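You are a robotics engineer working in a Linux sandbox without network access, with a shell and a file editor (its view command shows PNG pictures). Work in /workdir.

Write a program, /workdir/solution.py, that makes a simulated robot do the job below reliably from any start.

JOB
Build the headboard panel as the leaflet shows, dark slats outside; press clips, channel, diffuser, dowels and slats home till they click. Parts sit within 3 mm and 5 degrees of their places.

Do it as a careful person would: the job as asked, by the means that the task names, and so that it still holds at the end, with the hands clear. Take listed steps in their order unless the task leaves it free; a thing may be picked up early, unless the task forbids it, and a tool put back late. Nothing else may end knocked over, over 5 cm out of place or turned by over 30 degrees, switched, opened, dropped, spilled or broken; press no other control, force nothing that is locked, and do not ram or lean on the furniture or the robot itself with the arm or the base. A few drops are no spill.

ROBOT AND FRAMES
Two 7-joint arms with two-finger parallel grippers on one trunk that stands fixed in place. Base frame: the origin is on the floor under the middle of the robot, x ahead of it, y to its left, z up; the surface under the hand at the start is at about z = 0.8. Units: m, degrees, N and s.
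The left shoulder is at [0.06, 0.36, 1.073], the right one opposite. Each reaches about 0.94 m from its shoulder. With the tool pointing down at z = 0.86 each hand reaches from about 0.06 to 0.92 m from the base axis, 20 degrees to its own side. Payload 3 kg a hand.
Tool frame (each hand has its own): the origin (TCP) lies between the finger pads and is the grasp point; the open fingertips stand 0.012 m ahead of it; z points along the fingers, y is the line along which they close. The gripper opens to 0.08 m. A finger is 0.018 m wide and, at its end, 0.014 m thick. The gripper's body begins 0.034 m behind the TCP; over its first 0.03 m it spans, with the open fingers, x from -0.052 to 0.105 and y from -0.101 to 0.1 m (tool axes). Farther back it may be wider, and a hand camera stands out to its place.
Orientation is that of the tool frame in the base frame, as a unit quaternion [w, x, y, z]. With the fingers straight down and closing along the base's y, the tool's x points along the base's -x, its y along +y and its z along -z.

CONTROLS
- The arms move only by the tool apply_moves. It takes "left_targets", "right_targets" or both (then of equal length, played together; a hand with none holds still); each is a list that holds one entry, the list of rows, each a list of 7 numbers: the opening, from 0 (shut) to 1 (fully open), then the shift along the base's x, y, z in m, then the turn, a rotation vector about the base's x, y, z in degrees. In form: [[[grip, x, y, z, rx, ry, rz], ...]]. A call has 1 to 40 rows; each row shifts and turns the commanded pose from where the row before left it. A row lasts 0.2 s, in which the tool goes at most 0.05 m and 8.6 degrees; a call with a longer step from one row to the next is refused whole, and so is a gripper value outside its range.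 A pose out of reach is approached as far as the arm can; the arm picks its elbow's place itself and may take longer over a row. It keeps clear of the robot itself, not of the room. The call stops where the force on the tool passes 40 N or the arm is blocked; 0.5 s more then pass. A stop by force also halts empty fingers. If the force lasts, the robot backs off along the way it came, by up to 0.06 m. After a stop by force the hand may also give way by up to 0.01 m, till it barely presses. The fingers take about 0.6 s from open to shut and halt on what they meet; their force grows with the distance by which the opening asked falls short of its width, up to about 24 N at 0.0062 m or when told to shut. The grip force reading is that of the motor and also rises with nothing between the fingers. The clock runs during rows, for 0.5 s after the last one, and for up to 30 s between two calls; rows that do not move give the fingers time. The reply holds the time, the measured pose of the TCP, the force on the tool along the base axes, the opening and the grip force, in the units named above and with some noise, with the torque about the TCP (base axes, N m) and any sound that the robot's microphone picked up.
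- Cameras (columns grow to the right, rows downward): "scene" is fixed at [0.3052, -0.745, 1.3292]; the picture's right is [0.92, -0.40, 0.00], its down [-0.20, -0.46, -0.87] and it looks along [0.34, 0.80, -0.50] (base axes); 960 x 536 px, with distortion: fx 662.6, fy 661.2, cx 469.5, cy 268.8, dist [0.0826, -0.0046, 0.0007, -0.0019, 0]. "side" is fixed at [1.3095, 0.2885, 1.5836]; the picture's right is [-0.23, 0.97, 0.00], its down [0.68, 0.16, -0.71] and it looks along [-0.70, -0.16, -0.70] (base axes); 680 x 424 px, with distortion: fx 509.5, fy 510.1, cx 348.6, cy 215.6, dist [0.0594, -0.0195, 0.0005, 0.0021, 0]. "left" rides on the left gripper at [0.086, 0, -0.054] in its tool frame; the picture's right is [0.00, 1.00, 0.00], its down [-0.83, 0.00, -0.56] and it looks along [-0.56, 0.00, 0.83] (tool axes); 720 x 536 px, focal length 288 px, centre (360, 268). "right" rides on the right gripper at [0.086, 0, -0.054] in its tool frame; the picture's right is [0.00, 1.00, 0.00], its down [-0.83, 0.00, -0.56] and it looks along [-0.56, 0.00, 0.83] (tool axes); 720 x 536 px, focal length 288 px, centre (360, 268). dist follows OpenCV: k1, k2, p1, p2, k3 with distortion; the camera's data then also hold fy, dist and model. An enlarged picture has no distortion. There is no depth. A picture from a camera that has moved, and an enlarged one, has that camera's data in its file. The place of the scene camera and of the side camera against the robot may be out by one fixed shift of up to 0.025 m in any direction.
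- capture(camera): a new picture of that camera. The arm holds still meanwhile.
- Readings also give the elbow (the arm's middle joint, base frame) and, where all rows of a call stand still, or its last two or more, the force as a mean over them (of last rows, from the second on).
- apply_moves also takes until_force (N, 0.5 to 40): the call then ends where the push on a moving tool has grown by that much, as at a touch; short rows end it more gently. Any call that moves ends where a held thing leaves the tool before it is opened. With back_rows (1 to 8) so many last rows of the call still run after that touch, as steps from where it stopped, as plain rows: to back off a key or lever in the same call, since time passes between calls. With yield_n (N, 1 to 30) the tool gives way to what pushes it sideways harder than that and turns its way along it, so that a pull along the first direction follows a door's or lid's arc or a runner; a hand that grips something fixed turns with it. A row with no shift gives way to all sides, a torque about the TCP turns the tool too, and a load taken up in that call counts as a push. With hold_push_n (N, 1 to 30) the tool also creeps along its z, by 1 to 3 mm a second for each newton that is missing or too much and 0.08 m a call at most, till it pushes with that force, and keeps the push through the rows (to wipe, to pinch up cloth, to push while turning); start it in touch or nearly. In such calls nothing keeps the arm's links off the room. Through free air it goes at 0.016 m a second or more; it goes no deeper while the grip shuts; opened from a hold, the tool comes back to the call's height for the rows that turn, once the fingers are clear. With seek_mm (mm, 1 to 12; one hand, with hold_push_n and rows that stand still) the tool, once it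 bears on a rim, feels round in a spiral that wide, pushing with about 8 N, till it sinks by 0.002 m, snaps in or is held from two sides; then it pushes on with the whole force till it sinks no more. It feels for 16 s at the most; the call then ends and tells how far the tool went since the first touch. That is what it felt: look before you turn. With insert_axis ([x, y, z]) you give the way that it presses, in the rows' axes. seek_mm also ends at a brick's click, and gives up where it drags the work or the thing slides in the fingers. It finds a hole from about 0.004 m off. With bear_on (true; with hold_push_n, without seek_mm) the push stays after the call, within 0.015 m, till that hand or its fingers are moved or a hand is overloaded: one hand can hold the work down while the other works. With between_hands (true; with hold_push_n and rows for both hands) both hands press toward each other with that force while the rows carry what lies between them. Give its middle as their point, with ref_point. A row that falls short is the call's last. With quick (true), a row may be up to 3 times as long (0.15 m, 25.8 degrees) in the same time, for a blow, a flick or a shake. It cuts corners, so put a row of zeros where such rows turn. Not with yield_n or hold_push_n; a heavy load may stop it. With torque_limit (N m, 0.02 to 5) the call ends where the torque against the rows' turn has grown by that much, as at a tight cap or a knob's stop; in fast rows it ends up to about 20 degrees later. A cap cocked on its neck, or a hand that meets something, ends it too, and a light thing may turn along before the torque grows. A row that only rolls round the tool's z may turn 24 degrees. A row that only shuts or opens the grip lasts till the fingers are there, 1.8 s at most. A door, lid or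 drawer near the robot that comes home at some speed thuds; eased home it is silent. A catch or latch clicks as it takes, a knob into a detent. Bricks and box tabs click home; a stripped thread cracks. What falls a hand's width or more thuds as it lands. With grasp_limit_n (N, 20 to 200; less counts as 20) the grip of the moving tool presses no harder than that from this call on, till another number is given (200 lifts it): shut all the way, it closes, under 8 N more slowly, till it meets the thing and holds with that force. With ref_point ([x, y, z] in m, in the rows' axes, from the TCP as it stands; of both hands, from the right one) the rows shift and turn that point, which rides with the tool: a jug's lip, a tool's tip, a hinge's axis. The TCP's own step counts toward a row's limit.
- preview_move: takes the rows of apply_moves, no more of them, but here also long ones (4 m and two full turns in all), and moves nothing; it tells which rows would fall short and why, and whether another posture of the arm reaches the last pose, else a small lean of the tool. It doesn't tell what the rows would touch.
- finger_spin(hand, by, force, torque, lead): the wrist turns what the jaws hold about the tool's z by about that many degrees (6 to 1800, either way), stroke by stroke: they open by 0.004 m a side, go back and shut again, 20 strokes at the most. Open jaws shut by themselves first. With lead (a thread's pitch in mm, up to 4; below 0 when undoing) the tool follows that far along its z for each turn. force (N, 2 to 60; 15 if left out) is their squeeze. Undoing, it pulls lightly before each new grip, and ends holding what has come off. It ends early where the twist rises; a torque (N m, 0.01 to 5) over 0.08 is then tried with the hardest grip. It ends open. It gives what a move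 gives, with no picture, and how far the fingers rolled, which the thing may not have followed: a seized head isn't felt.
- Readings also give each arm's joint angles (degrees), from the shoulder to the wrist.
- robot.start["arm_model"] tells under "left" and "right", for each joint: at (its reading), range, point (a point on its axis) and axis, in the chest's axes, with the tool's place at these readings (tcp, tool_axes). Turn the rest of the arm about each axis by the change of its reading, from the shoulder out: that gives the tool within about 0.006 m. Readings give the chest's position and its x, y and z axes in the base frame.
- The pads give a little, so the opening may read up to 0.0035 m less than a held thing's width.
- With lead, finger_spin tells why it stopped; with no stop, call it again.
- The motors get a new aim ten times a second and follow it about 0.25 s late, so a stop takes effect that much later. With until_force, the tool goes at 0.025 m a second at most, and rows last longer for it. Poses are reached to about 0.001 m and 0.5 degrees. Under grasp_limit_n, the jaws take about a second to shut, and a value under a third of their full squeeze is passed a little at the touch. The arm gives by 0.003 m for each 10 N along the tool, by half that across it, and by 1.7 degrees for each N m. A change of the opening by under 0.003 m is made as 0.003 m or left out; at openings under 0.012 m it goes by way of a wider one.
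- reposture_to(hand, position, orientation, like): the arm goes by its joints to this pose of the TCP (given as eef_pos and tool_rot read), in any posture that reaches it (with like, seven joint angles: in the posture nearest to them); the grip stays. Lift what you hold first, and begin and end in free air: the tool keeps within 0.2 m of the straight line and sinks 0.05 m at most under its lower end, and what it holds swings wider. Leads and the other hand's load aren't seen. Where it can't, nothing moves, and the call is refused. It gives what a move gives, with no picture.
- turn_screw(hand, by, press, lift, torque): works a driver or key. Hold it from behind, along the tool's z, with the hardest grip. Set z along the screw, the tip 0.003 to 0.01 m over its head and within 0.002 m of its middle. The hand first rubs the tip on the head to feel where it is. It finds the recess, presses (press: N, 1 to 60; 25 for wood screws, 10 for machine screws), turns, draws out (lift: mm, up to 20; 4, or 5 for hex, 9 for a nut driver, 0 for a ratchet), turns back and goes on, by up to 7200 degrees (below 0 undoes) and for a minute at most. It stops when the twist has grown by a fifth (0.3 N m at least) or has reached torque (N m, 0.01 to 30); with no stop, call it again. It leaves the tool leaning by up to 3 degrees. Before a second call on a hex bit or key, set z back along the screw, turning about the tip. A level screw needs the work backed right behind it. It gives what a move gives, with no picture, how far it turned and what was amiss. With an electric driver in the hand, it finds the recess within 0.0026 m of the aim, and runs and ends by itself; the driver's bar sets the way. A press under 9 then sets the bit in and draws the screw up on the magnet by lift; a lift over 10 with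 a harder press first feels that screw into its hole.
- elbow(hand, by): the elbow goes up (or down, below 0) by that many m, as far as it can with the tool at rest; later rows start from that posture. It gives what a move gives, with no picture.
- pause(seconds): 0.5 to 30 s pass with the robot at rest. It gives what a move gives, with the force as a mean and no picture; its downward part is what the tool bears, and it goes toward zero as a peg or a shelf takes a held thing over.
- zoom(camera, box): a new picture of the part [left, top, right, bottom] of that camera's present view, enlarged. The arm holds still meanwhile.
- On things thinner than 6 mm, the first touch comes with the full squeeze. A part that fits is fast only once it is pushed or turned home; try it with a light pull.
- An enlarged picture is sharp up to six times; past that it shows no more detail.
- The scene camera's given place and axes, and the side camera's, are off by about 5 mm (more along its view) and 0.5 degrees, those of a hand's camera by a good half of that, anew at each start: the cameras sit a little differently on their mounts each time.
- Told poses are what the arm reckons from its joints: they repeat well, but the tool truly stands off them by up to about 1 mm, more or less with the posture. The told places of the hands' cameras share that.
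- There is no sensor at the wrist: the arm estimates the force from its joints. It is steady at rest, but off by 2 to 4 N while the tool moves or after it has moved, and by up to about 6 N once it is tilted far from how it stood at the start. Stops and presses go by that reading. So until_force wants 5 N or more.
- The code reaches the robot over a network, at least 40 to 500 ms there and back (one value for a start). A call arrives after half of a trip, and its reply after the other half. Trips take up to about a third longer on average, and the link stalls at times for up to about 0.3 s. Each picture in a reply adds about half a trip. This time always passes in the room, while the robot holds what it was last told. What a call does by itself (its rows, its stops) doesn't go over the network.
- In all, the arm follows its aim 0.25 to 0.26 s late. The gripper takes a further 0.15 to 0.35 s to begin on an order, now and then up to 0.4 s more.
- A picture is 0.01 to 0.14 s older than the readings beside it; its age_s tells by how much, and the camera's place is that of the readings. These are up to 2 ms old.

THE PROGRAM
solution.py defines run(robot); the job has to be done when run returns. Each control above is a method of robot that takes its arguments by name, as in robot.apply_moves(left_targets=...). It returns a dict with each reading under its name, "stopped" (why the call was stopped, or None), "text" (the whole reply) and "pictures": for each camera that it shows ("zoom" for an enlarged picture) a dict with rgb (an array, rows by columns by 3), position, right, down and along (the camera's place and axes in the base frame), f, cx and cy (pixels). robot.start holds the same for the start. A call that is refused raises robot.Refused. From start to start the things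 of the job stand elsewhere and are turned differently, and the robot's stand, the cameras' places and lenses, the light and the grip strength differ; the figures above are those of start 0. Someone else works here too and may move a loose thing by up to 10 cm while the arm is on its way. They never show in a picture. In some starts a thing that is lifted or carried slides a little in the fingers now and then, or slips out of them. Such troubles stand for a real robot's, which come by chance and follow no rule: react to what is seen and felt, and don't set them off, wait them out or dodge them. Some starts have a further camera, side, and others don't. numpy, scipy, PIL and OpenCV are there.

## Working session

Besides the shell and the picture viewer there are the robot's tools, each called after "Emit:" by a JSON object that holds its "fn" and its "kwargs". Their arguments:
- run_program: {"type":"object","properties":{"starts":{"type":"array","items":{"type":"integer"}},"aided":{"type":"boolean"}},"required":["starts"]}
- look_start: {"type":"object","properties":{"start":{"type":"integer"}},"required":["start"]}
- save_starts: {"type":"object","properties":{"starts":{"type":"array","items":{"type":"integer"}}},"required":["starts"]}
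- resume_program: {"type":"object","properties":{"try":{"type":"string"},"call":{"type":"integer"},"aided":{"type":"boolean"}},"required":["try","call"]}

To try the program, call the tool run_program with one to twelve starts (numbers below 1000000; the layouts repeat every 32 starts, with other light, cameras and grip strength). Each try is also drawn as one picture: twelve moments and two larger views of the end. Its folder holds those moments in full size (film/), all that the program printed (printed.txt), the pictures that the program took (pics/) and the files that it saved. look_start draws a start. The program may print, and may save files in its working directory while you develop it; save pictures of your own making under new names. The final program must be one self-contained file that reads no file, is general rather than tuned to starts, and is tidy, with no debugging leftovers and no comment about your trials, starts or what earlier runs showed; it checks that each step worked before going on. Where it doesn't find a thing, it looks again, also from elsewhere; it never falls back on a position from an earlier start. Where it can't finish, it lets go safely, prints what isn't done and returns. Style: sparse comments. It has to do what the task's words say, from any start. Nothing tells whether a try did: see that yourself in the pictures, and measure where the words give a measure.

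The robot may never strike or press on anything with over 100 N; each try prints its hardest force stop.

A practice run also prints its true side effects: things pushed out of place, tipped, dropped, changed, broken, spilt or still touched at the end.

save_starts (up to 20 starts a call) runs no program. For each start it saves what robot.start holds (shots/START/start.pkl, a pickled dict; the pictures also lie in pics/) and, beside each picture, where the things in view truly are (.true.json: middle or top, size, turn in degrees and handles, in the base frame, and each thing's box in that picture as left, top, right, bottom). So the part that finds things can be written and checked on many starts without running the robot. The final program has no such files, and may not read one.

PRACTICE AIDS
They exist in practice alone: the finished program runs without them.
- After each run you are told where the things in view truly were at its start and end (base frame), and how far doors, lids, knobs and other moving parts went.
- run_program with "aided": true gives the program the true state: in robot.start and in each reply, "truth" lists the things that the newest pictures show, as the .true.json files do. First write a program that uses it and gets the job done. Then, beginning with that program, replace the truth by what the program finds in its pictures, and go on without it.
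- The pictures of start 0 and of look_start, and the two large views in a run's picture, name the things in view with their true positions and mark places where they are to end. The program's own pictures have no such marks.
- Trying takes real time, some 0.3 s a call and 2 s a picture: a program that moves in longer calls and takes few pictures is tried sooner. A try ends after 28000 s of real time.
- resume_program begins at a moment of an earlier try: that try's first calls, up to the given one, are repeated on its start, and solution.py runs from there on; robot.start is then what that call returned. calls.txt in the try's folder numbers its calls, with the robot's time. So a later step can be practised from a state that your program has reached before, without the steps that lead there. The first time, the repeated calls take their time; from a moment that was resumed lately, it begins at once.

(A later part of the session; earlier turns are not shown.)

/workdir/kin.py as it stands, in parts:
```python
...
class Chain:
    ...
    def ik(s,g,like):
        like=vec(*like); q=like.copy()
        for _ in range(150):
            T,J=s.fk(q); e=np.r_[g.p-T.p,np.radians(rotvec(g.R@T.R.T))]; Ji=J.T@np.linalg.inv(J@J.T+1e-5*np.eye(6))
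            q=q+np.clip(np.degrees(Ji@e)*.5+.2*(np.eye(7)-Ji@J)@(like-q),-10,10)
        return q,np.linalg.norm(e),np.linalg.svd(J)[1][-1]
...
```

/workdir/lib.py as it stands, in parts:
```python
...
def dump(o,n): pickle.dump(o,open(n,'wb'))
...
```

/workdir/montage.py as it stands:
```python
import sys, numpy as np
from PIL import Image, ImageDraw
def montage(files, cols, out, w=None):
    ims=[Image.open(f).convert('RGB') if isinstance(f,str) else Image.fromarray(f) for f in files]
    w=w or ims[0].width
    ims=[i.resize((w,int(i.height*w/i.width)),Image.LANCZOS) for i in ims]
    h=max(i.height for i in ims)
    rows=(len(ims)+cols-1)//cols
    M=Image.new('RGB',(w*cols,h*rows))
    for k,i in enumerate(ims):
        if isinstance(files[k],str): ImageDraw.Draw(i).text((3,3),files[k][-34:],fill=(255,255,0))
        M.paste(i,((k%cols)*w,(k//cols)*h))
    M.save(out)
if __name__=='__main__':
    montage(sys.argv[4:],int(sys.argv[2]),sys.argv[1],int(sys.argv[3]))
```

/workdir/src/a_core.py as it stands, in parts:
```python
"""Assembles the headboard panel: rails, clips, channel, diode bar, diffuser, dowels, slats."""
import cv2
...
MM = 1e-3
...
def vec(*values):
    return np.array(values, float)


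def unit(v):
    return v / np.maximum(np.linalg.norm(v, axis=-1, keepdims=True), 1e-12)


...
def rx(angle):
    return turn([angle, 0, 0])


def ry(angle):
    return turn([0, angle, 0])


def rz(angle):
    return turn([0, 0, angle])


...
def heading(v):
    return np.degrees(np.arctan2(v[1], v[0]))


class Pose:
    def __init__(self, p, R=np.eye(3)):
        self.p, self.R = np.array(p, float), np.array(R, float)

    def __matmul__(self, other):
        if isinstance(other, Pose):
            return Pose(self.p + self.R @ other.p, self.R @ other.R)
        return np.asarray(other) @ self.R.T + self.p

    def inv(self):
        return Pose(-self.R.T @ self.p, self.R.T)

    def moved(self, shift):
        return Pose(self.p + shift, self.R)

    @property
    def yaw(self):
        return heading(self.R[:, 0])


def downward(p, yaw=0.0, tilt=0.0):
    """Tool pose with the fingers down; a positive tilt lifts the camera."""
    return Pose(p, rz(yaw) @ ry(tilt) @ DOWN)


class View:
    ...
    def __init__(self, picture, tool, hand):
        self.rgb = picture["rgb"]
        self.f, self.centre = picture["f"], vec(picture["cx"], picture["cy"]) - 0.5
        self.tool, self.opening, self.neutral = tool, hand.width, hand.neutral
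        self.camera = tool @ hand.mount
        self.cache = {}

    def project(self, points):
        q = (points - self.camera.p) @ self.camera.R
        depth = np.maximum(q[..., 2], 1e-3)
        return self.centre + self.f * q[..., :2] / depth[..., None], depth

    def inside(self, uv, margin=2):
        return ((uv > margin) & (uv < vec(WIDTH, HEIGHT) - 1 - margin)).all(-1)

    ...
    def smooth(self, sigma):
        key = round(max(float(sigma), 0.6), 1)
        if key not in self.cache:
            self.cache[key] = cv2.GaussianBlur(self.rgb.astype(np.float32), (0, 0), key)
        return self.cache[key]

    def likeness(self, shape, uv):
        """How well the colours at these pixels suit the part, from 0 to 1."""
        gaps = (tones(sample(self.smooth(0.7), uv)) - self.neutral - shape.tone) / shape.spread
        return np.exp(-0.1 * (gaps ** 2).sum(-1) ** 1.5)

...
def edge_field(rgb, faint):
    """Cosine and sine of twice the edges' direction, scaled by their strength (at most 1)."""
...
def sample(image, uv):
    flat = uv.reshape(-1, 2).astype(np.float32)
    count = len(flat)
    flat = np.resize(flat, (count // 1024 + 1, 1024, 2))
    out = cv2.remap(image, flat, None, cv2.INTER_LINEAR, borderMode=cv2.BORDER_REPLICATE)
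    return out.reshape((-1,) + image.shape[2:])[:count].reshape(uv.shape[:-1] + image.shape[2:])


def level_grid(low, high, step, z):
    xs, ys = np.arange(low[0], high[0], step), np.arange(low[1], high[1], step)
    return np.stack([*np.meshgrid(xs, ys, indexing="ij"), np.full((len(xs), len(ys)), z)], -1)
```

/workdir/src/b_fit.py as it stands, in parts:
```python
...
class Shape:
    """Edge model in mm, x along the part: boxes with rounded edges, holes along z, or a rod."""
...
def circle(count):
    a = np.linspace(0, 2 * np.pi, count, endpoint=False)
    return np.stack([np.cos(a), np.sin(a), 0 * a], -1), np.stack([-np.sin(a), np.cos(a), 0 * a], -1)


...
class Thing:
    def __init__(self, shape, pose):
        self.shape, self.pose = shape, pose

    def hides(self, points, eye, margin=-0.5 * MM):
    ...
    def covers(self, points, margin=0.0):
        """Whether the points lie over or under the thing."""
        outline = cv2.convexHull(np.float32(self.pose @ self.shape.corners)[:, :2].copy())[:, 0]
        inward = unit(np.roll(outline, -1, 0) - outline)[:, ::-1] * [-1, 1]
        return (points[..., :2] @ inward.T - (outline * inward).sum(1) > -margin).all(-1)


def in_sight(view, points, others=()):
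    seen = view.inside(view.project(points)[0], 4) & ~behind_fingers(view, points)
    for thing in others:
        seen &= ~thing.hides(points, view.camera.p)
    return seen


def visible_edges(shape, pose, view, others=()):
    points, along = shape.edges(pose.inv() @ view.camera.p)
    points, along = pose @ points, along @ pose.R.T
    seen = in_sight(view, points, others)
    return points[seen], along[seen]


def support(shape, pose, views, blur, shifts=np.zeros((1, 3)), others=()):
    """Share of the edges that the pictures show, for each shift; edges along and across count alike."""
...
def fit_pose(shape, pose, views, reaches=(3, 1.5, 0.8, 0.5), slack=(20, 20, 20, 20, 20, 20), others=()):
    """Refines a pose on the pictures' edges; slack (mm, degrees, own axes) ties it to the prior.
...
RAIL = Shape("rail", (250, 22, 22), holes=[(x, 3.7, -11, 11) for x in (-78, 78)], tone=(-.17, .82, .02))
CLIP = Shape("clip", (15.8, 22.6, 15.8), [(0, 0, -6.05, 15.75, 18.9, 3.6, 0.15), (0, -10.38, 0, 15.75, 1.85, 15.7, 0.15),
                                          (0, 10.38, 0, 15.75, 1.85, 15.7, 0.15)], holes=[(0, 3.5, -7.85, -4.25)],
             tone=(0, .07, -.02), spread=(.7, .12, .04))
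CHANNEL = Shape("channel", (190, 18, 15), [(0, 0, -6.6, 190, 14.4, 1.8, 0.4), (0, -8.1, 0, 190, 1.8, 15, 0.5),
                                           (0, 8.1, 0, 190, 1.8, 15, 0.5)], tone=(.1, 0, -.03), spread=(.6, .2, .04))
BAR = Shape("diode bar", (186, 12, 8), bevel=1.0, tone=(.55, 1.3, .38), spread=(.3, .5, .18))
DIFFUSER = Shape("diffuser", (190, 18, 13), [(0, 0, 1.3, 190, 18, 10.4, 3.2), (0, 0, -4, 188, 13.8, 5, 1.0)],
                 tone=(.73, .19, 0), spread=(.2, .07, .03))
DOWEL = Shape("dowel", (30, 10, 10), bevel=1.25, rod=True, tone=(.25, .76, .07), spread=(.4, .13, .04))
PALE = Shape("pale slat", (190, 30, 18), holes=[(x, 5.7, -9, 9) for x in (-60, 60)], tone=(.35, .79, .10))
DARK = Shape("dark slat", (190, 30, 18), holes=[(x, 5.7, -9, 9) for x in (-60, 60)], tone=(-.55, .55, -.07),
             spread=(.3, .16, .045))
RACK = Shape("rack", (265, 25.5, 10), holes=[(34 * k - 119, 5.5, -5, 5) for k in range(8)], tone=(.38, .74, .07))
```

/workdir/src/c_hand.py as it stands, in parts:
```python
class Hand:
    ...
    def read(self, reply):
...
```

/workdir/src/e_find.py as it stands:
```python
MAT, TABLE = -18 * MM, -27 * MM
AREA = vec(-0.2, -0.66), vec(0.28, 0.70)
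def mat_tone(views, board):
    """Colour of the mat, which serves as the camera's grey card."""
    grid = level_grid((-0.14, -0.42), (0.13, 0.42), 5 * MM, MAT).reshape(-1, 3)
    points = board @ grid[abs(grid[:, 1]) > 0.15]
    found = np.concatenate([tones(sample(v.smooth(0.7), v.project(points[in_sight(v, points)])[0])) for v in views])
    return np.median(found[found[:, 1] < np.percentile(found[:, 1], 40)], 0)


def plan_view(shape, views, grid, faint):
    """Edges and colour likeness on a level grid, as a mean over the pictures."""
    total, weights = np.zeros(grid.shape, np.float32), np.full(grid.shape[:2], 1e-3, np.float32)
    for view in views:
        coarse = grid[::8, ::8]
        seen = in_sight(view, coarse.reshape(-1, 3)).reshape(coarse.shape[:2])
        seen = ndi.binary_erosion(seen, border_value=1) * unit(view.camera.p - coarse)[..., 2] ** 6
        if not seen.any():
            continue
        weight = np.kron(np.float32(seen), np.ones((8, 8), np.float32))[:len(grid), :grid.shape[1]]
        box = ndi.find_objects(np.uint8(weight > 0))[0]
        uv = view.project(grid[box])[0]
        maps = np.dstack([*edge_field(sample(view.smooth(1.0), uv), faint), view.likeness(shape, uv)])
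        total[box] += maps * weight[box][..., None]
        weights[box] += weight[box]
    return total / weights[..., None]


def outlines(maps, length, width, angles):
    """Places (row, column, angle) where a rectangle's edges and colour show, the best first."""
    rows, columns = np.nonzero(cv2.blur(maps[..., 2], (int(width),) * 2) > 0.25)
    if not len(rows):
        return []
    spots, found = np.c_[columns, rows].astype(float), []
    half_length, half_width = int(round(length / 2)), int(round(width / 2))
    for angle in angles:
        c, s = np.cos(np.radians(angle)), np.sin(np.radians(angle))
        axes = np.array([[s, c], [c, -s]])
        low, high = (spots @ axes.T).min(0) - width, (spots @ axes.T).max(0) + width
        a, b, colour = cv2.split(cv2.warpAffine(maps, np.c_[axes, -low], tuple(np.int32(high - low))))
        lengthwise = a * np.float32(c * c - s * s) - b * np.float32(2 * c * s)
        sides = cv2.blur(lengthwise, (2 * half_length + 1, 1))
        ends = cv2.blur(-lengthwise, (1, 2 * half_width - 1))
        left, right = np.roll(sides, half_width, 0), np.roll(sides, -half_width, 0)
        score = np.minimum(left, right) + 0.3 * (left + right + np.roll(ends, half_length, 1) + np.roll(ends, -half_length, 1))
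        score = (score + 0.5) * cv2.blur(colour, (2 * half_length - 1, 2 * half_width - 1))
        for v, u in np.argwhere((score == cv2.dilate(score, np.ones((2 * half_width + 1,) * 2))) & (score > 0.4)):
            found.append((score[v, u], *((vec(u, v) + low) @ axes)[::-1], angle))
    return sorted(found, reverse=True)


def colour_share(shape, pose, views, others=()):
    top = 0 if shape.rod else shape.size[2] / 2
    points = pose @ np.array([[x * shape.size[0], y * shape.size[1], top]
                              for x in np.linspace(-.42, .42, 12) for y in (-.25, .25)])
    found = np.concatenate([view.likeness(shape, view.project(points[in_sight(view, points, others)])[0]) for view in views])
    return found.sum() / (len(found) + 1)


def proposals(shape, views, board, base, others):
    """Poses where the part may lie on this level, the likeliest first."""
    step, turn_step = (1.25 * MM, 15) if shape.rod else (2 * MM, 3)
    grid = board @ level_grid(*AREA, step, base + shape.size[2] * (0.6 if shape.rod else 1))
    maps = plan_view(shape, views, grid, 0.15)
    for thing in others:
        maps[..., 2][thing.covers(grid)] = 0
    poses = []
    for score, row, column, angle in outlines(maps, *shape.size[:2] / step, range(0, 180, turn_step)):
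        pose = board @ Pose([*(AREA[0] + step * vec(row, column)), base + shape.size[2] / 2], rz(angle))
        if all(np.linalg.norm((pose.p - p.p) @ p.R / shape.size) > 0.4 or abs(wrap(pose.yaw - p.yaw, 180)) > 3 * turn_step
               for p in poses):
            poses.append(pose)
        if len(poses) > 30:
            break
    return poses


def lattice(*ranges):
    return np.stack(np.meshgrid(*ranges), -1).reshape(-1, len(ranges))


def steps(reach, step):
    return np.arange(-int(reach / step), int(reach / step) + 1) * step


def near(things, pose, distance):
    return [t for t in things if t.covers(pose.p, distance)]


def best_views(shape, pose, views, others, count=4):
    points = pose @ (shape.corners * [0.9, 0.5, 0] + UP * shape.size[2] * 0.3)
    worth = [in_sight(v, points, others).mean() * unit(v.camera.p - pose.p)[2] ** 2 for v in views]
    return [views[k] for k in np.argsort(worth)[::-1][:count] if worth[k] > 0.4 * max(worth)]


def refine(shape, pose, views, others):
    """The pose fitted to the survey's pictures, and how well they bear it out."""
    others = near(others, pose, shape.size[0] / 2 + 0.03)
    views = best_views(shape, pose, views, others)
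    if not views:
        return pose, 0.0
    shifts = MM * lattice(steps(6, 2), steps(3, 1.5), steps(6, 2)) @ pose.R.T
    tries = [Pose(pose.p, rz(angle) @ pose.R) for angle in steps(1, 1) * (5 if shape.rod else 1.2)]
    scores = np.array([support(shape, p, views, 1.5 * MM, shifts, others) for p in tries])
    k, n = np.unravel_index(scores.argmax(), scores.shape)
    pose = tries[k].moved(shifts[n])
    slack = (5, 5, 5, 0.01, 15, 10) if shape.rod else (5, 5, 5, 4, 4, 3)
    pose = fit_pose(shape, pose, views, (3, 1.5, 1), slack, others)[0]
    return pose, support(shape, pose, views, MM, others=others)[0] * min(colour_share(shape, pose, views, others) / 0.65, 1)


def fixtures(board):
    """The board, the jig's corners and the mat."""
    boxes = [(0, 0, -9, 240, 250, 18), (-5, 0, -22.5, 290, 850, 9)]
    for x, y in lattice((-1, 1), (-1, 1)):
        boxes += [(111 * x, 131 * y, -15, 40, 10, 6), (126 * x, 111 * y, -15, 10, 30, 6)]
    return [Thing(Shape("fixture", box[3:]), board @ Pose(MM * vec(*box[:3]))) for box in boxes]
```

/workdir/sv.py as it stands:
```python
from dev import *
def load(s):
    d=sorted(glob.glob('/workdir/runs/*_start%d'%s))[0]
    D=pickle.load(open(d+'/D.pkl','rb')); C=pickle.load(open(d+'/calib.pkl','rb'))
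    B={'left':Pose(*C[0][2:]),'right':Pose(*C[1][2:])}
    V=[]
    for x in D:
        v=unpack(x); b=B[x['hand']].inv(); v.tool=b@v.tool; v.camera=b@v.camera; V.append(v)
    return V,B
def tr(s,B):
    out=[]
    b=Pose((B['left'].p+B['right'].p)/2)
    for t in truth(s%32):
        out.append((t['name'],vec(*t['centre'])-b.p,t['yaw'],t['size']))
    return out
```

View /workdir/m.png

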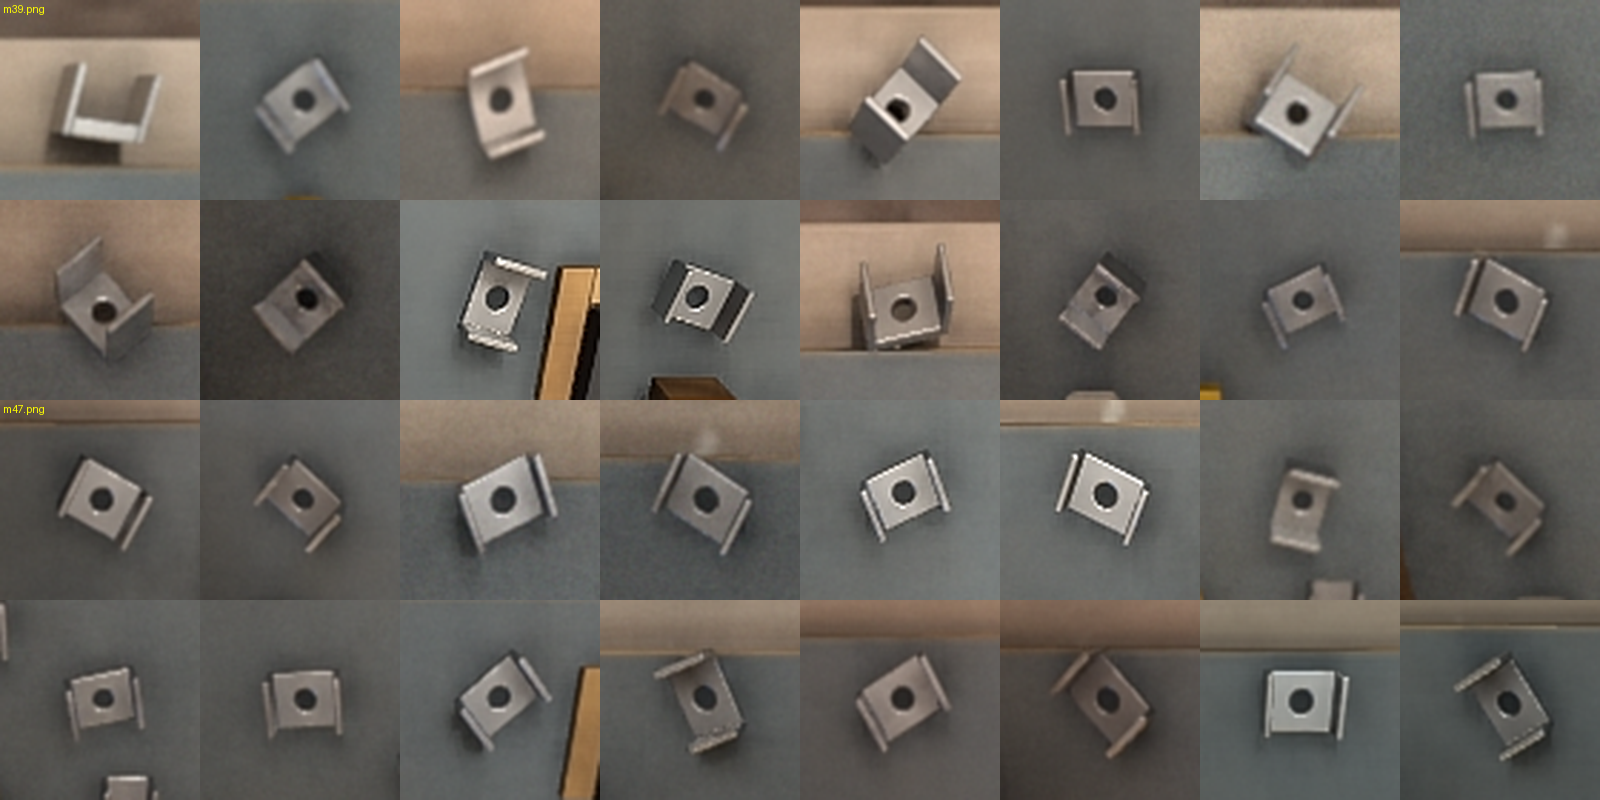

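```bash
cd /workdir && python3 - <<'E'
s=open('src/e_find.py').read()
old=s[s.index('def plan_view'):s.index('def outlines')]
new='''def plan_view(views, grid, layers):
    """Mean over the pictures of what layers(view, pixels) gives on a level grid; steep views count most."""
    total, weights = np.zeros(grid.shape, np.float32), np.full(grid.shape[:2], 1e-3, np.float32)
    coarse = grid[::8, ::8]
    for view in views:
        seen = in_sight(view, coarse.reshape(-1, 3)).reshape(coarse.shape[:2])
        seen = ndi.binary_erosion(seen, border_value=1) * unit(view.camera.p - coarse)[..., 2] ** 6
        weight = np.kron(np.float32(seen), np.ones((8, 8), np.float32))[:len(grid), :grid.shape[1]]
        for box in ndi.find_objects(np.uint8(weight > 0)):
            total[box] += np.dstack(layers(view, view.project(grid[box])[0])) * weight[box][..., None]
            weights[box] += weight[box]
    return total / weights[..., None]


'''
s=s.replace(old,new)
s=s.replace('''    maps = plan_view(shape, views, grid, 0.15)
''','''    maps = plan_view(views, grid, lambda v, uv: [*edge_field(sample(v.smooth(1), uv), 0.15), v.likeness(shape, uv)])
''')
old=s[s.index('def lattice'):s.index('def near(')]
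s=s.replace(old,'''def clip_proposals(views, board, base, others):
    """Small grey things with edges in all directions."""
    def layers(view, uv):
        a, b = edge_field(view.smooth(1), 0.15)
        return cv2.split(sample(np.dstack([a, b, np.hypot(a, b)]), uv) * view.likeness(CLIP, uv)[..., None].astype(np.float32))

    grid = board @ level_grid(AREA[0], (0.17, AREA[1][1]), 1.5 * MM, base + 8 * MM)
    maps = plan_view(views, grid, layers)
    for thing in others:
        maps[thing.covers(grid, 2 * MM)] = 0
    a, b, strength = cv2.split(cv2.GaussianBlur(maps, (0, 0), 5))
    score = strength - np.hypot(a, b)
    peaks = (score == ndi.maximum_filter(score, 15)) & (score > 0.25)
    return [Pose(p, board.R) for p in grid[peaks][np.argsort(-score[peaks])]]


''')
old=s[s.index('def refine('):s.index('def fixtures')]
s=s.replace(old,'''def scan(shape, poses, shifts, views, blur, others=(), count=1):
    """The best of all poses and shifts; at most one for each pose."""
    scores = np.array([support(shape, pose, views, blur, shifts, others) for pose in poses])
    return [poses[k].moved(shifts[scores[k].argmax()]) for k in np.argsort(-scores.max(1))[:count]]


def merit(shape, pose, views, others, blur=MM):
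    return support(shape, pose, views, blur, others=others)[0] * min(colour_share(shape, pose, views, others) / 0.65, 1)


def clip_poses(p):
    """A clip at this place in all the ways in which it may rest."""
    rests = [rz(yaw) @ R for R, span in ((rx(0), 180), (rx(180), 180), (ry(90), 360), (rx(90), 360)) for yaw in range(0, span, 15)]
    return [Pose(p, R) for R in rests + [ry(tilt) @ R for tilt in (-55, -38, -20, 30) for R in rests[:12]]]


def refine(shape, pose, views, others):
    """The pose fitted to the survey's pictures, and how well they bear it out."""
    others = near(others, pose, shape.size[0] / 2 + 0.03)
    views = best_views(shape, pose, views, others)
    if len(views) < 2:
        return pose, 0.0
    if shape is CLIP:
        tries = scan(CLIP, clip_poses(pose.p), MM * lattice(steps(8, 2), steps(8, 2), (-9, -6, -3, 0)), views, 1.2 * MM, count=6)
    else:
        tries = [Pose(pose.p, rz(angle) @ pose.R) for angle in steps(1, 1) * (5 if shape.rod else 1.2)]
        tries = scan(shape, tries, MM * lattice(steps(6, 2), steps(3, 1.5), steps(6, 2)) @ pose.R.T, views, 1.5 * MM, others)
    slack = {DOWEL: (5, 5, 5, 0.01, 15, 10), CLIP: (3, 3, 3, 8, 8, 8)}.get(shape, (5, 5, 5, 4, 4, 3))
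    tries = [fit_pose(shape, p, views, (3, 1.5, 1), slack, others)[0] for p in tries]
    return max(((p, merit(shape, p, views, others)) for p in tries), key=lambda pair: pair[1])


def find_loose(views, board, fixed, wanted):
    """The loose things in the survey's pictures; wanted tells how many of each shape there should be."""
    things = []
    for shape in (RACK, RAIL, PALE, DARK, BAR, DIFFUSER, DOWEL, CHANNEL, CLIP):
        found = []
        for base in (MAT, TABLE, 0.0, 0.015):
            if sum(worth > 0.72 for _, worth in found) >= wanted[shape]:
                break
            above = [t for t in fixed + things if t.shape.name != "mat" and t.top > board.p[2] + base + 3 * MM]
            guesses = (clip_proposals(views, board, base, above) if shape is CLIP
                       else proposals(shape, views, board, base, above))[:wanted[shape] + 4]
            if shape is DOWEL and base == MAT:
                guesses += [t.pose @ Pose([x, 0, 10 * MM], ry(90)) for t in things if t.shape is RACK for x in RACK.holes[:, 0]]
            for guess in guesses:
                if sum(worth > 0.78 for _, worth in found) < wanted[shape]:
                    found = distinct(shape, found + [refine(shape, guess, views, fixed + things)], fixed + things)
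        things += [Thing(shape, pose, worth) for pose, worth in found[:wanted[shape]]]
    return things


def distinct(shape, found, others):
    """The good finds, without those that share their room with a better one."""
    kept = []
    for pose, worth in sorted(found, key=lambda pair: -pair[1]):
        core = pose @ (np.linspace(-0.4, 0.4, 9)[:, None] * vec(shape.size[0], 0, 0))
        rivals = others + [Thing(shape, p) for p, _ in kept]
        if worth > 0.62 and all(np.mean(t.distance(core) < 2 * MM) < 0.35 for t in rivals):
            kept.append((pose, worth))
    return kept


''')
s=s.replace('''    boxes = [(0, 0, -9, 240, 250, 18), (-5, 0, -22.5, 290, 850, 9)]
    for x, y in lattice((-1, 1), (-1, 1)):
        boxes += [(111 * x, 131 * y, -15, 40, 10, 6), (126 * x, 111 * y, -15, 10, 30, 6)]
    return [Thing(Shape("fixture", box[3:]), board @ Pose(MM * vec(*box[:3]))) for box in boxes]
''','''    boxes = [("board", 0, 0, -9, 240, 250, 18), ("mat", -5, 0, -22.5, 290, 850, 9)]
    for x, y in lattice((-1, 1), (-1, 1)):
        boxes += [("jig", 111 * x, 131 * y, -15, 40, 10, 6), ("jig", 126 * x, 111 * y, -15, 10, 30, 6)]
    return [Thing(Shape(name, box[3:]), board @ Pose(MM * vec(*box[:3]))) for name, *box in boxes]
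''')
s=s.replace("if worth[k] > 0.4 * max(worth)]","if worth[k] > 0.25 * max(worth)]")
open('src/e_find.py','w').write(s)
s=open('src/a_core.py').read()
s=s.replace('''class Pose:''','''def lattice(*ranges):
    return np.stack(np.meshgrid(*ranges), -1).reshape(-1, len(ranges))


def steps(reach, step):
    return np.arange(-int(reach / step), int(reach / step) + 1) * step


class Pose:''')
open('src/a_core.py','w').write(s)
s=open('src/b_fit.py').read()
s=s.replace('''    def __init__(self, shape, pose):
        self.shape, self.pose = shape, pose
''','''    def __init__(self, shape, pose, worth=1.0):
        self.shape, self.pose, self.worth = shape, pose, worth

    @property
    def top(self):
        return (self.pose @ self.shape.corners)[:, 2].max()

    def distance(self, points):
        """Distance of the points from the thing's hull, below zero inside."""
        gaps = abs(self.pose.inv() @ points)
        if self.shape.rod:
            gaps = np.stack([gaps[..., 0], np.hypot(gaps[..., 1], gaps[..., 2])], -1)
        gaps = gaps - self.shape.size[:gaps.shape[-1]] / 2
        return np.linalg.norm(np.maximum(gaps, 0), axis=-1) + np.minimum(gaps.max(-1), 0)
''')
open('src/b_fit.py','w').write(s)
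E
cat > tf.py <<'E'
from sv import *
import time
I=Pose([0,0,0]); SH={'rail':RAIL,'bar':BAR,'light':CHANNEL,'diffuser':DIFFUSER,'dowel':DOWEL,'pale':PALE,'clip':CLIP}
W_={RACK:1,RAIL:2,PALE:2,DARK:2,BAR:1,DIFFUSER:1,DOWEL:8,CHANNEL:1,CLIP:2}
ims=[]
for s in map(int,sys.argv[1:]):
    V,B=load(s); T=[(SH[[k for k in SH if k in x[0].split()][0]],)+x[1:] for x in tr(s,B)]; t=time.time()
    h=len(V)//2
    for W in (V[:h],V[h:]):
        n=mat_tone(W,I)
        for v in W: v.neutral=n
    things=find_loose(V,I,fixtures(I),W_); line=''
    for sh in W_:
        g=[x for x in things if x.shape is sh]
        line+='%s %s%s '%(sh.name[:4],'%.2f'%min([x.worth for x in g]+[1]),'' if len(g)==W_[sh] else '(N%d)'%len(g))
    for sh,p,*_ in T:
        e=min([np.linalg.norm(x.pose.p-p) for x in things if x.shape is sh]+[1])
        if e>.0035: line+='ERR %s %.0f '%(sh.name,e*1e3)
    print(s,line,'%.0fs'%(time.time()-t),flush=True)
    pickle.dump([(t.shape.name,t.pose.p,t.pose.R) for t in things],open('/tmp/all%d.pkl'%s,'wb'))
    for x in things:
        if x.shape is CLIP:
            v=best_views(CLIP,x.pose,V,[])[0]; u=v.project(x.pose.p)[0].astype(int)
            im=cv2.resize(cv2.copyMakeBorder(v.rgb,40,40,40,40,0)[u[1]+5:u[1]+75,u[0]+5:u[0]+75],None,fx=3,fy=3,interpolation=cv2.INTER_CUBIC)
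            for q in (v.project(visible_edges(CLIP,x.pose,v)[0])[0]-u+35.5)*3: cv2.circle(im,(int(q[0]),int(q[1])),1,(255,0,255),-1)
            cv2.putText(im,'%.2f up %.2f'%(x.worth,x.pose.R[2,2]),(3,15),0,.5,(255,255,0)); ims.append(im)
montage(ims,8,'/tmp/m%d.png'%s,200)
E
(python3 tf.py 32 33 34 35 36 37 38 39 >/tmp/a & python3 tf.py 40 41 42 43 44 45 46 47 > /tmp/b; wait; cat /tmp/a /tmp/b); python3 montage.py m.png 1 1600 /tmp/m39.png /tmp/m47.png
```

```text
32 rack 0.96 rail 0.87 pale 0.91 dark 0.87 diod 0.90 diff 0.86 dowe 0.69 chan 0.82 clip 0.75 ERR dowel 63  20s
33 rack 0.95 rail 0.87 pale 0.85 dark 0.86 diod 0.87 diff 0.84 dowe 0.74 chan 0.75 clip 0.76 ERR diffuser 6  15s
34 rack 0.93 rail 0.88 pale 0.87 dark 0.90 diod 0.90 diff 0.86 dowe 0.66 chan 0.84 clip 0.78 ERR dowel 53  16s
35 rack 0.94 rail 0.87 pale 0.87 dark 0.88 diod 0.89 diff 0.86 dowe 0.72 chan 0.83 clip 0.69 ERR clip 13  28s
36 rack 0.96 rail 0.88 pale 0.93 dark 0.89 diod 0.88 diff 0.84 dowe 0.69 chan 0.80 clip 0.74 ERR diffuser 6 ERR dowel 8  13s
37 rack 0.96 rail 0.88 pale 0.93 dark 0.89 diod 0.92 diff 0.86 dowe 0.68 chan 0.82 clip 0.64 ERR clip 7 ERR dowel 194  26s
38 rack 0.96 rail 0.89 pale 0.87 dark 0.87 diod 0.91 diff 0.86 dowe 0.74 chan 0.85 clip 0.74 ERR dowel 4  10s
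39 rack 0.96 rail 0.87 pale 0.93 dark 0.87 diod 0.90 diff 0.86 dowe 0.67 chan 0.81 clip 0.75 ERR dowel 191  13s
40 rack 0.96 rail 0.88 pale 0.94 dark 0.89 diod 0.88 diff 0.86 dowe 0.75 chan 0.82 clip 0.76  13s
41 rack 0.96 rail 0.87 pale 0.93 dark 0.88 diod 0.87 diff 0.83 dowe 0.72 chan 0.81 clip 0.77 ERR diffuser 6  13s
42 rack 0.96 rail 0.88 pale 0.87 dark 0.87 diod 0.89 diff 0.83 dowe 0.73 chan 0.83 clip 0.74 ERR diffuser 4  13s
43 rack 0.96 rail 0.88 pale 0.89 dark 0.88 diod 0.88 diff 0.84 dowe 0.75 chan 0.83 clip 0.73  13s
44 rack 0.96 rail 0.89 pale 0.92 dark 0.88 diod 0.90 diff 0.86 dowe 0.76 chan 0.82 clip 0.75  13s
45 rack 0.95 rail 0.88 pale 0.85 dark 0.88 diod 0.91 diff 0.86 dowe 0.75 chan 0.82 clip 0.79  7s
46 rack 0.95 rail 0.88 pale 0.92 dark 0.86 diod 0.90 diff 0.84 dowe 0.71 chan 0.82 clip 0.76 ERR diffuser 4  26s
47 rack 0.96 rail 0.89 pale 0.90 dark 0.87 diod 0.90 diff 0.86 dowe 0.76 chan 0.83 clip 0.79  7s/workdir/solution.py:232: RuntimeWarning: invalid value encountered in sqrt
  return uv + normal * offset[:, None], normal, weight
/workdir/solution.py:232: RuntimeWarning: invalid value encountered in sqrt
  return uv + normal * offset[:, None], normal, weight
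```

View /workdir/m.png

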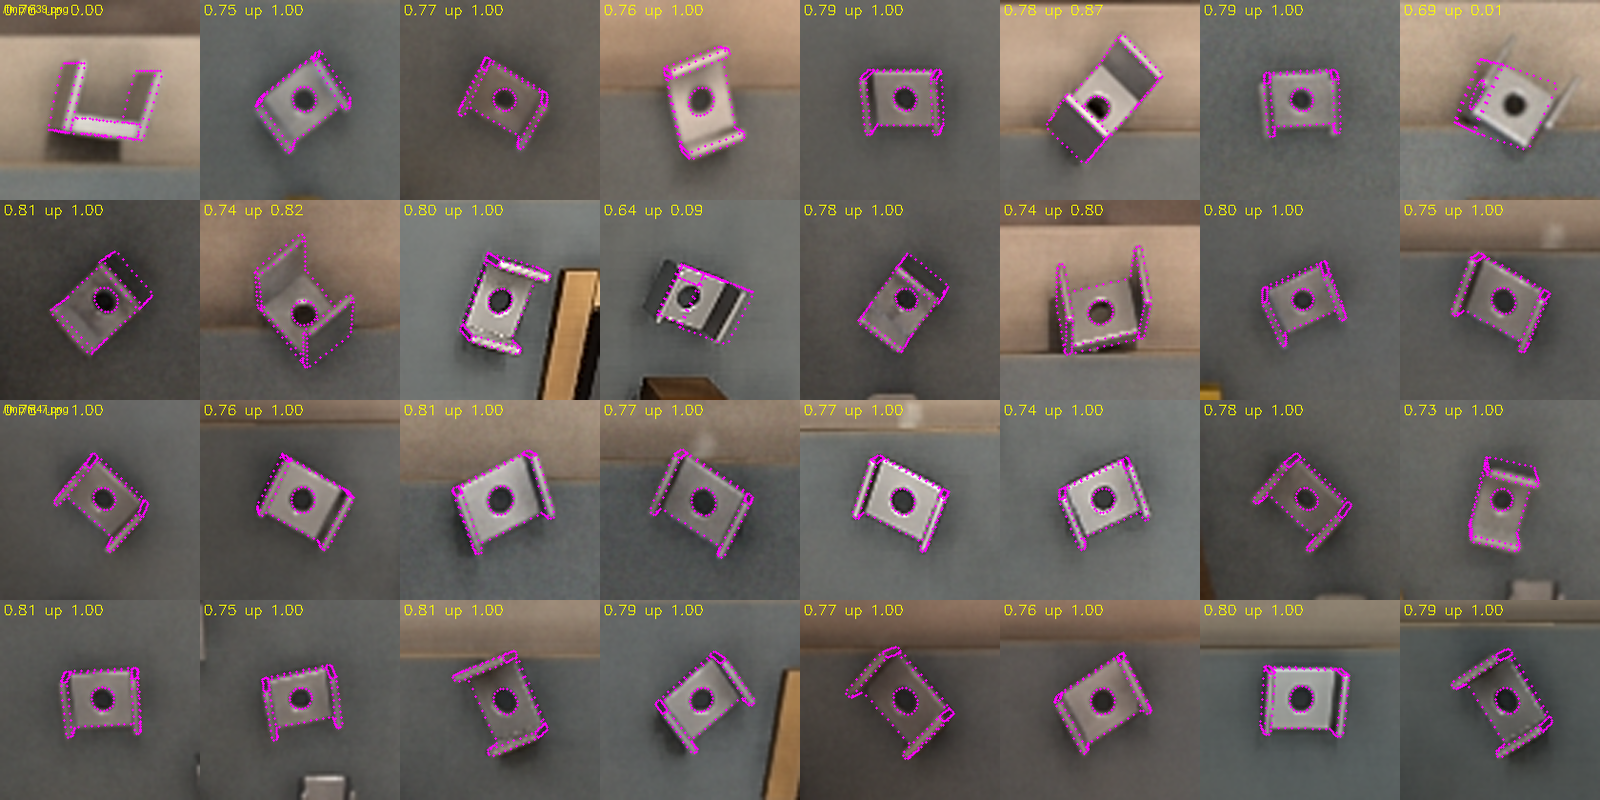

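```bash
cd /workdir && sed -i 's/lattice(steps(8, 2), steps(8, 2), (-9, -6, -3, 0))/lattice(steps(12, 2), steps(12, 2), (-9, -4.5, 0))/' src/e_find.py && cat > t2.py <<'E'
from sv import *
for s in (32,34,36,37,38,39):
    V,B=load(s); T=[x for x in tr(s,B) if 'dowel' in x[0]]
    G=[(p,R) for n,p,R in pickle.load(open('/tmp/all%d.pkl'%s,'rb')) if n=='dowel']
    print(s,'false',[(np.round(p*1e3),np.round(R[:,0],1)) for p,R in G if min(np.linalg.norm(x[1]-p) for x in T)>.0035],'miss',[np.round(x[1]*1e3) for x in T if min(np.linalg.norm(x[1]-p) for p,R in G)>.0035])
E
python3 t2.py
```

```text
32 false [(array([-126., -106.,   -5.]), array([0. , 1. , 0.1]))] miss [array([-158.,  190.,  -16.])]
34 false [(array([-125.,  105.,   -1.]), array([-0. ,  1. , -0.1]))] miss [array([-172.,  116.,  -23.])]
36 false [(array([-161.,  196.,  -25.]), array([ 0.9,  0.4, -0.1]))] miss [array([-160.,  196.,  -17.])]
37 false [(array([-125.,  105.,   -3.]), array([-0. ,  1. , -0.1]))] miss [array([-172.,  -82.,  -22.])]
38 false [(array([101., 404., -10.]), array([-0.2,  0.9,  0.3]))] miss [array([103., 403., -13.])]
39 false [(array([-83., 281.,  -3.]), array([-0.2,  1. , -0.1]))] miss [array([-155.,  -21.,  -15.])]
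```

```bash
cd /workdir && df -h /workdir | tail -1; du -sh runs; cat kin.py | head -50; head -30 runs/012_start2/calls.txt | cut -c1-220
```

```text
/dev/vda        252G  2.6G   79G   4% /
1.1G	runs
from dev import *
S=pickle.load(open('shots/2/start.pkl','rb'))
class Chain:
    def __init__(s,n):
        m=S['arm_model'][n]; c=vec(*S['chest position']); s.at=vec(*m['at']); s.lim=np.array(m['range']); s.pts=np.array(m['point'])+c; s.ax=unit(np.array(m['axis'])); s.tool=Pose(m['tcp']+c,np.array(m['tool_axes']).T)
    def fk(s,q):
        P=Pose([0,0,0]); pts=[];ax=[]
        for p,a,d in zip(s.pts,s.ax,q-s.at):
            pts.append(P@p); ax.append(P.R@a); R=turn(a*d); P=P@Pose(p-R@p,R)
        T=P@s.tool; ax=np.array(ax); s.last=np.array(pts); return T,np.c_[np.cross(ax,T.p-np.array(pts)),ax].T
    def ik(s,g,like):
        like=vec(*like); q=like.copy()
        for _ in range(150):
            T,J=s.fk(q); e=np.r_[g.p-T.p,np.radians(rotvec(g.R@T.R.T))]; Ji=J.T@np.linalg.inv(J@J.T+1e-5*np.eye(6))
            q=q+np.clip(np.degrees(Ji@e)*.5+.2*(np.eye(7)-Ji@J)@(like-q),-10,10)
        return q,np.linalg.norm(e),np.linalg.svd(J)[1][-1]
if __name__=='__main__':
    C=Chain('right')
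    for p in ((.56,-.1),(.56,0),(.56,.1),(.62,-.1),(.62,.1),(.69,.1)):
        g=downward([p[0],p[1]-.06,.98],90,-45); az=heading(g.p-C.pts[0])
        d=downward([p[0],p[1]-.06,.98],0); qd=C.ik(d,[az,15,0,120,0,45,az])[0]
        print(p,'down',np.round(qd))
        for like in ([az,15,0,120,70,50,-110],[az+15,20,-20,120,75,55,-110],[az-30,35,40,125,0,10,-60]):
            q,e,sv=C.ik(g,like); print('   ',np.round(q),'%.4f sv %.3f'%(e,sv),'elbow',C.last[3])
        q=C.ik(g,[az,15,0,120,70,50,-110])[0]
        print('    path',[np.round((C.fk(qd+(q-qd)*t)[0].p-d.p)*1e3).tolist() for t in (.25,.5,.75)])
1 1.6 s apply_moves
2 3.6 s apply_moves
3 5.2 s apply_moves
4 6.3 s pause
5 6.4 s zoom
6 7.5 s apply_moves
7 8.6 s pause
8 8.8 s zoom
9 10.9 s apply_moves
10 12.7 s apply_moves
11 15.2 s apply_moves
12 16.0 s apply_moves
13 17.4 s apply_moves
14 18.6 s apply_moves
15 20.7 s apply_moves
16 25.1 s reposture_to
17 26.1 s apply_moves
18 26.9 s apply_moves
19 27.9 s apply_moves
20 28.7 s apply_moves
21 29.6 s apply_moves
22 30.4 s apply_moves
23 31.2 s apply_moves
24 32.3 s pause
25 32.4 s zoom
26 34.1 s apply_moves
27 36.4 s apply_moves
28 40.5 s reposture_to
29 41.7 s apply_moves
30 42.9 s pause
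```

```bash
cd /workdir && cat > t2.py <<'E'
from kin import *
C=Chain('right'); print(C.lim.T)
for p in ((.49,-.05),(.49,.05),(.52,.05),(.59,0),(.66,-.05),(.66,.05),(.69,.05)):
  for role,off in (('taker',(0,-.011,.011)),('back',(0,-.068,.068)),('giver',(0,-.015,-.002))):
    g=downward(vec(p[0],p[1],.912)+off,90,-45); az=heading(g.p-C.pts[0])
    q,e,sv=C.ik(g,[az,15,0,120,65,48,az-140]); print(p,role,np.round(q),'%.4f sv %.3f'%(e,sv),'elbow',C.last[3],'wrist',C.last[5])
E
python3 t2.py; grep -h "^moved\|^\[" runs/012_start2/log.txt | head; grep -A1 presented runs/012_start2/log.txt | cut -c1-150
```

```text
[[-164.  -99. -164.    6. -164.  -33. -209.]
 [ 164.   99.  164.  174.  164.  179.  119.]]
(0.49, -0.05) taker [  31.    7.   -3.  138.   78.   40. -128.] 0.0000 sv 0.195 elbow [ 0.17 -0.3   1.38] wrist [ 0.42 -0.17  1.11]
(0.49, -0.05) back [  25.   -4.   -5.  143.   67.   46. -121.] 0.0000 sv 0.205 elbow [ 0.12 -0.34  1.39] wrist [ 0.41 -0.23  1.16]
(0.49, -0.05) giver [  30.    9.   -3.  138.   80.   40. -130.] 0.0000 sv 0.195 elbow [ 0.17 -0.3   1.37] wrist [ 0.42 -0.17  1.1 ]
(0.49, 0.05) taker [  40.   14.   -2.  128.   83.   34. -122.] 0.0000 sv 0.185 elbow [ 0.18 -0.26  1.36] wrist [ 0.42 -0.07  1.1 ]
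(0.49, 0.05) back [  35.    3.   -3.  135.   73.   39. -116.] 0.0000 sv 0.199 elbow [ 0.14 -0.31  1.38] wrist [ 0.41 -0.14  1.15]
(0.49, 0.05) giver [  40.   16.   -2.  128.   84.   34. -125.] 0.0000 sv 0.185 elbow [ 0.19 -0.26  1.35] wrist [ 0.42 -0.08  1.09]
(0.52, 0.05) taker [  38.   18.   -1.  124.   79.   36. -120.] 0.0000 sv 0.193 elbow [ 0.2  -0.26  1.35] wrist [ 0.44 -0.08  1.1 ]
(0.52, 0.05) back [  33.    7.   -3.  130.   70.   41. -115.] 0.0000 sv 0.211 elbow [ 0.16 -0.3   1.38] wrist [ 0.44 -0.14  1.15]
(0.52, 0.05) giver [  37.   19.   -1.  124.   81.   36. -123.] 0.0000 sv 0.192 elbow [ 0.2  -0.25  1.35] wrist [ 0.45 -0.08  1.09]
(0.59, 0) taker [  29.   22.   -2.  117.   71.   42. -119.] 0.0000 sv 0.200 elbow [ 0.23 -0.27  1.33] wrist [ 0.51 -0.13  1.1 ]
(0.59, 0) back [  25.   13.   -4.  122.   64.   48. -116.] 0.0000 sv 0.211 elbow [ 0.2  -0.3   1.36] wrist [ 0.51 -0.19  1.15]
(0.59, 0) giver [  29.   23.   -2.  117.   72.   42. -121.] 0.0000 sv 0.200 elbow [ 0.24 -0.27  1.33] wrist [ 0.51 -0.13  1.09]
(0.66, -0.05) taker [  21.   28.   -3.  107.   65.   49. -117.] 0.0000 sv 0.188 elbow [ 0.27 -0.28  1.31] wrist [ 0.58 -0.18  1.1 ]
(0.66, -0.05) back [  17.   21.   -4.  110.   59.   55. -115.] 0.0000 sv 0.193 elbow [ 0.24 -0.31  1.34] wrist [ 0.58 -0.24  1.15]
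(0.66, -0.05) giver [  21.   30.   -2.  107.   65.   49. -119.] 0.0000 sv 0.188 elbow [ 0.27 -0.28  1.31] wrist [ 0.58 -0.18  1.09]
(0.66, 0.05) taker [  30.   34.   -2.   98.   66.   45. -110.] 0.0000 sv 0.171 elbow [ 0.28 -0.24  1.29] wrist [ 0.58 -0.09  1.09]
(0.66, 0.05) back [  26.   25.   -4.  104.   61.   50. -109.] 0.0000 sv 0.182 elbow [ 0.25 -0.27  1.32] wrist [ 0.58 -0.14  1.15]
(0.66, 0.05) giver [  29.   35.   -2.   98.   66.   44. -112.] 0.0000 sv 0.171 elbow [ 0.28 -0.24  1.28] wrist [ 0.58 -0.09  1.08]
(0.69, 0.05) taker [  28.   39.   -2.   91.   63.   47. -107.] 0.0000 sv 0.158 elbow [ 0.29 -0.24  1.27] wrist [ 0.61 -0.09  1.09]
(0.69, 0.05) back [  24.   30.   -4.   97.   60.   52. -107.] 0.0000 sv 0.170 elbow [ 0.27 -0.27  1.31] wrist [ 0.61 -0.15  1.14]
(0.69, 0.05) giver [  28.   39.   -2.   91.   64.   47. -109.] 0.0000 sv 0.158 elbow [ 0.3  -0.24  1.26] wrist [ 0.61 -0.09  1.08]
[26.6, 22.1, 1.0, 118.9, 73.2, 40.7, -122.0]
[25.0, 21.0, 2.8, 118.7, 70.5, 40.8, -118.9]
[10.4, -26.6, -18.1, 147.7, -9.5, 57.9, -1.1]
[39.6, 20.2, -6.2, 107.9, 2.8, 52.0, 32.2]
[26.0, 22.0, 1.7, 119.0, 72.4, 40.4, -121.3]
[26.8, 20.8, 1.0, 118.8, 71.6, 41.1, -119.4]
[10.1, -26.7, -17.9, 147.7, -9.3, 58.3, -1.3]
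[38.3, 20.0, -4.8, 108.0, 2.5, 52.0, 32.0]
presented [579.5  14.4 909.6] aimz 909.9 F [-0.8 -2.8  2.3] w 8.5  []
[26.6, 22.1, 1.0, 118.9, 73.2, 40.7, -122.0]
--
presented [579.2  14.5 909.7] aimz 909.6 F [-1.7 -3.  -0.5] w 8.5  []
[26.0, 22.0, 1.7, 119.0, 72.4, 40.4, -121.3]
```

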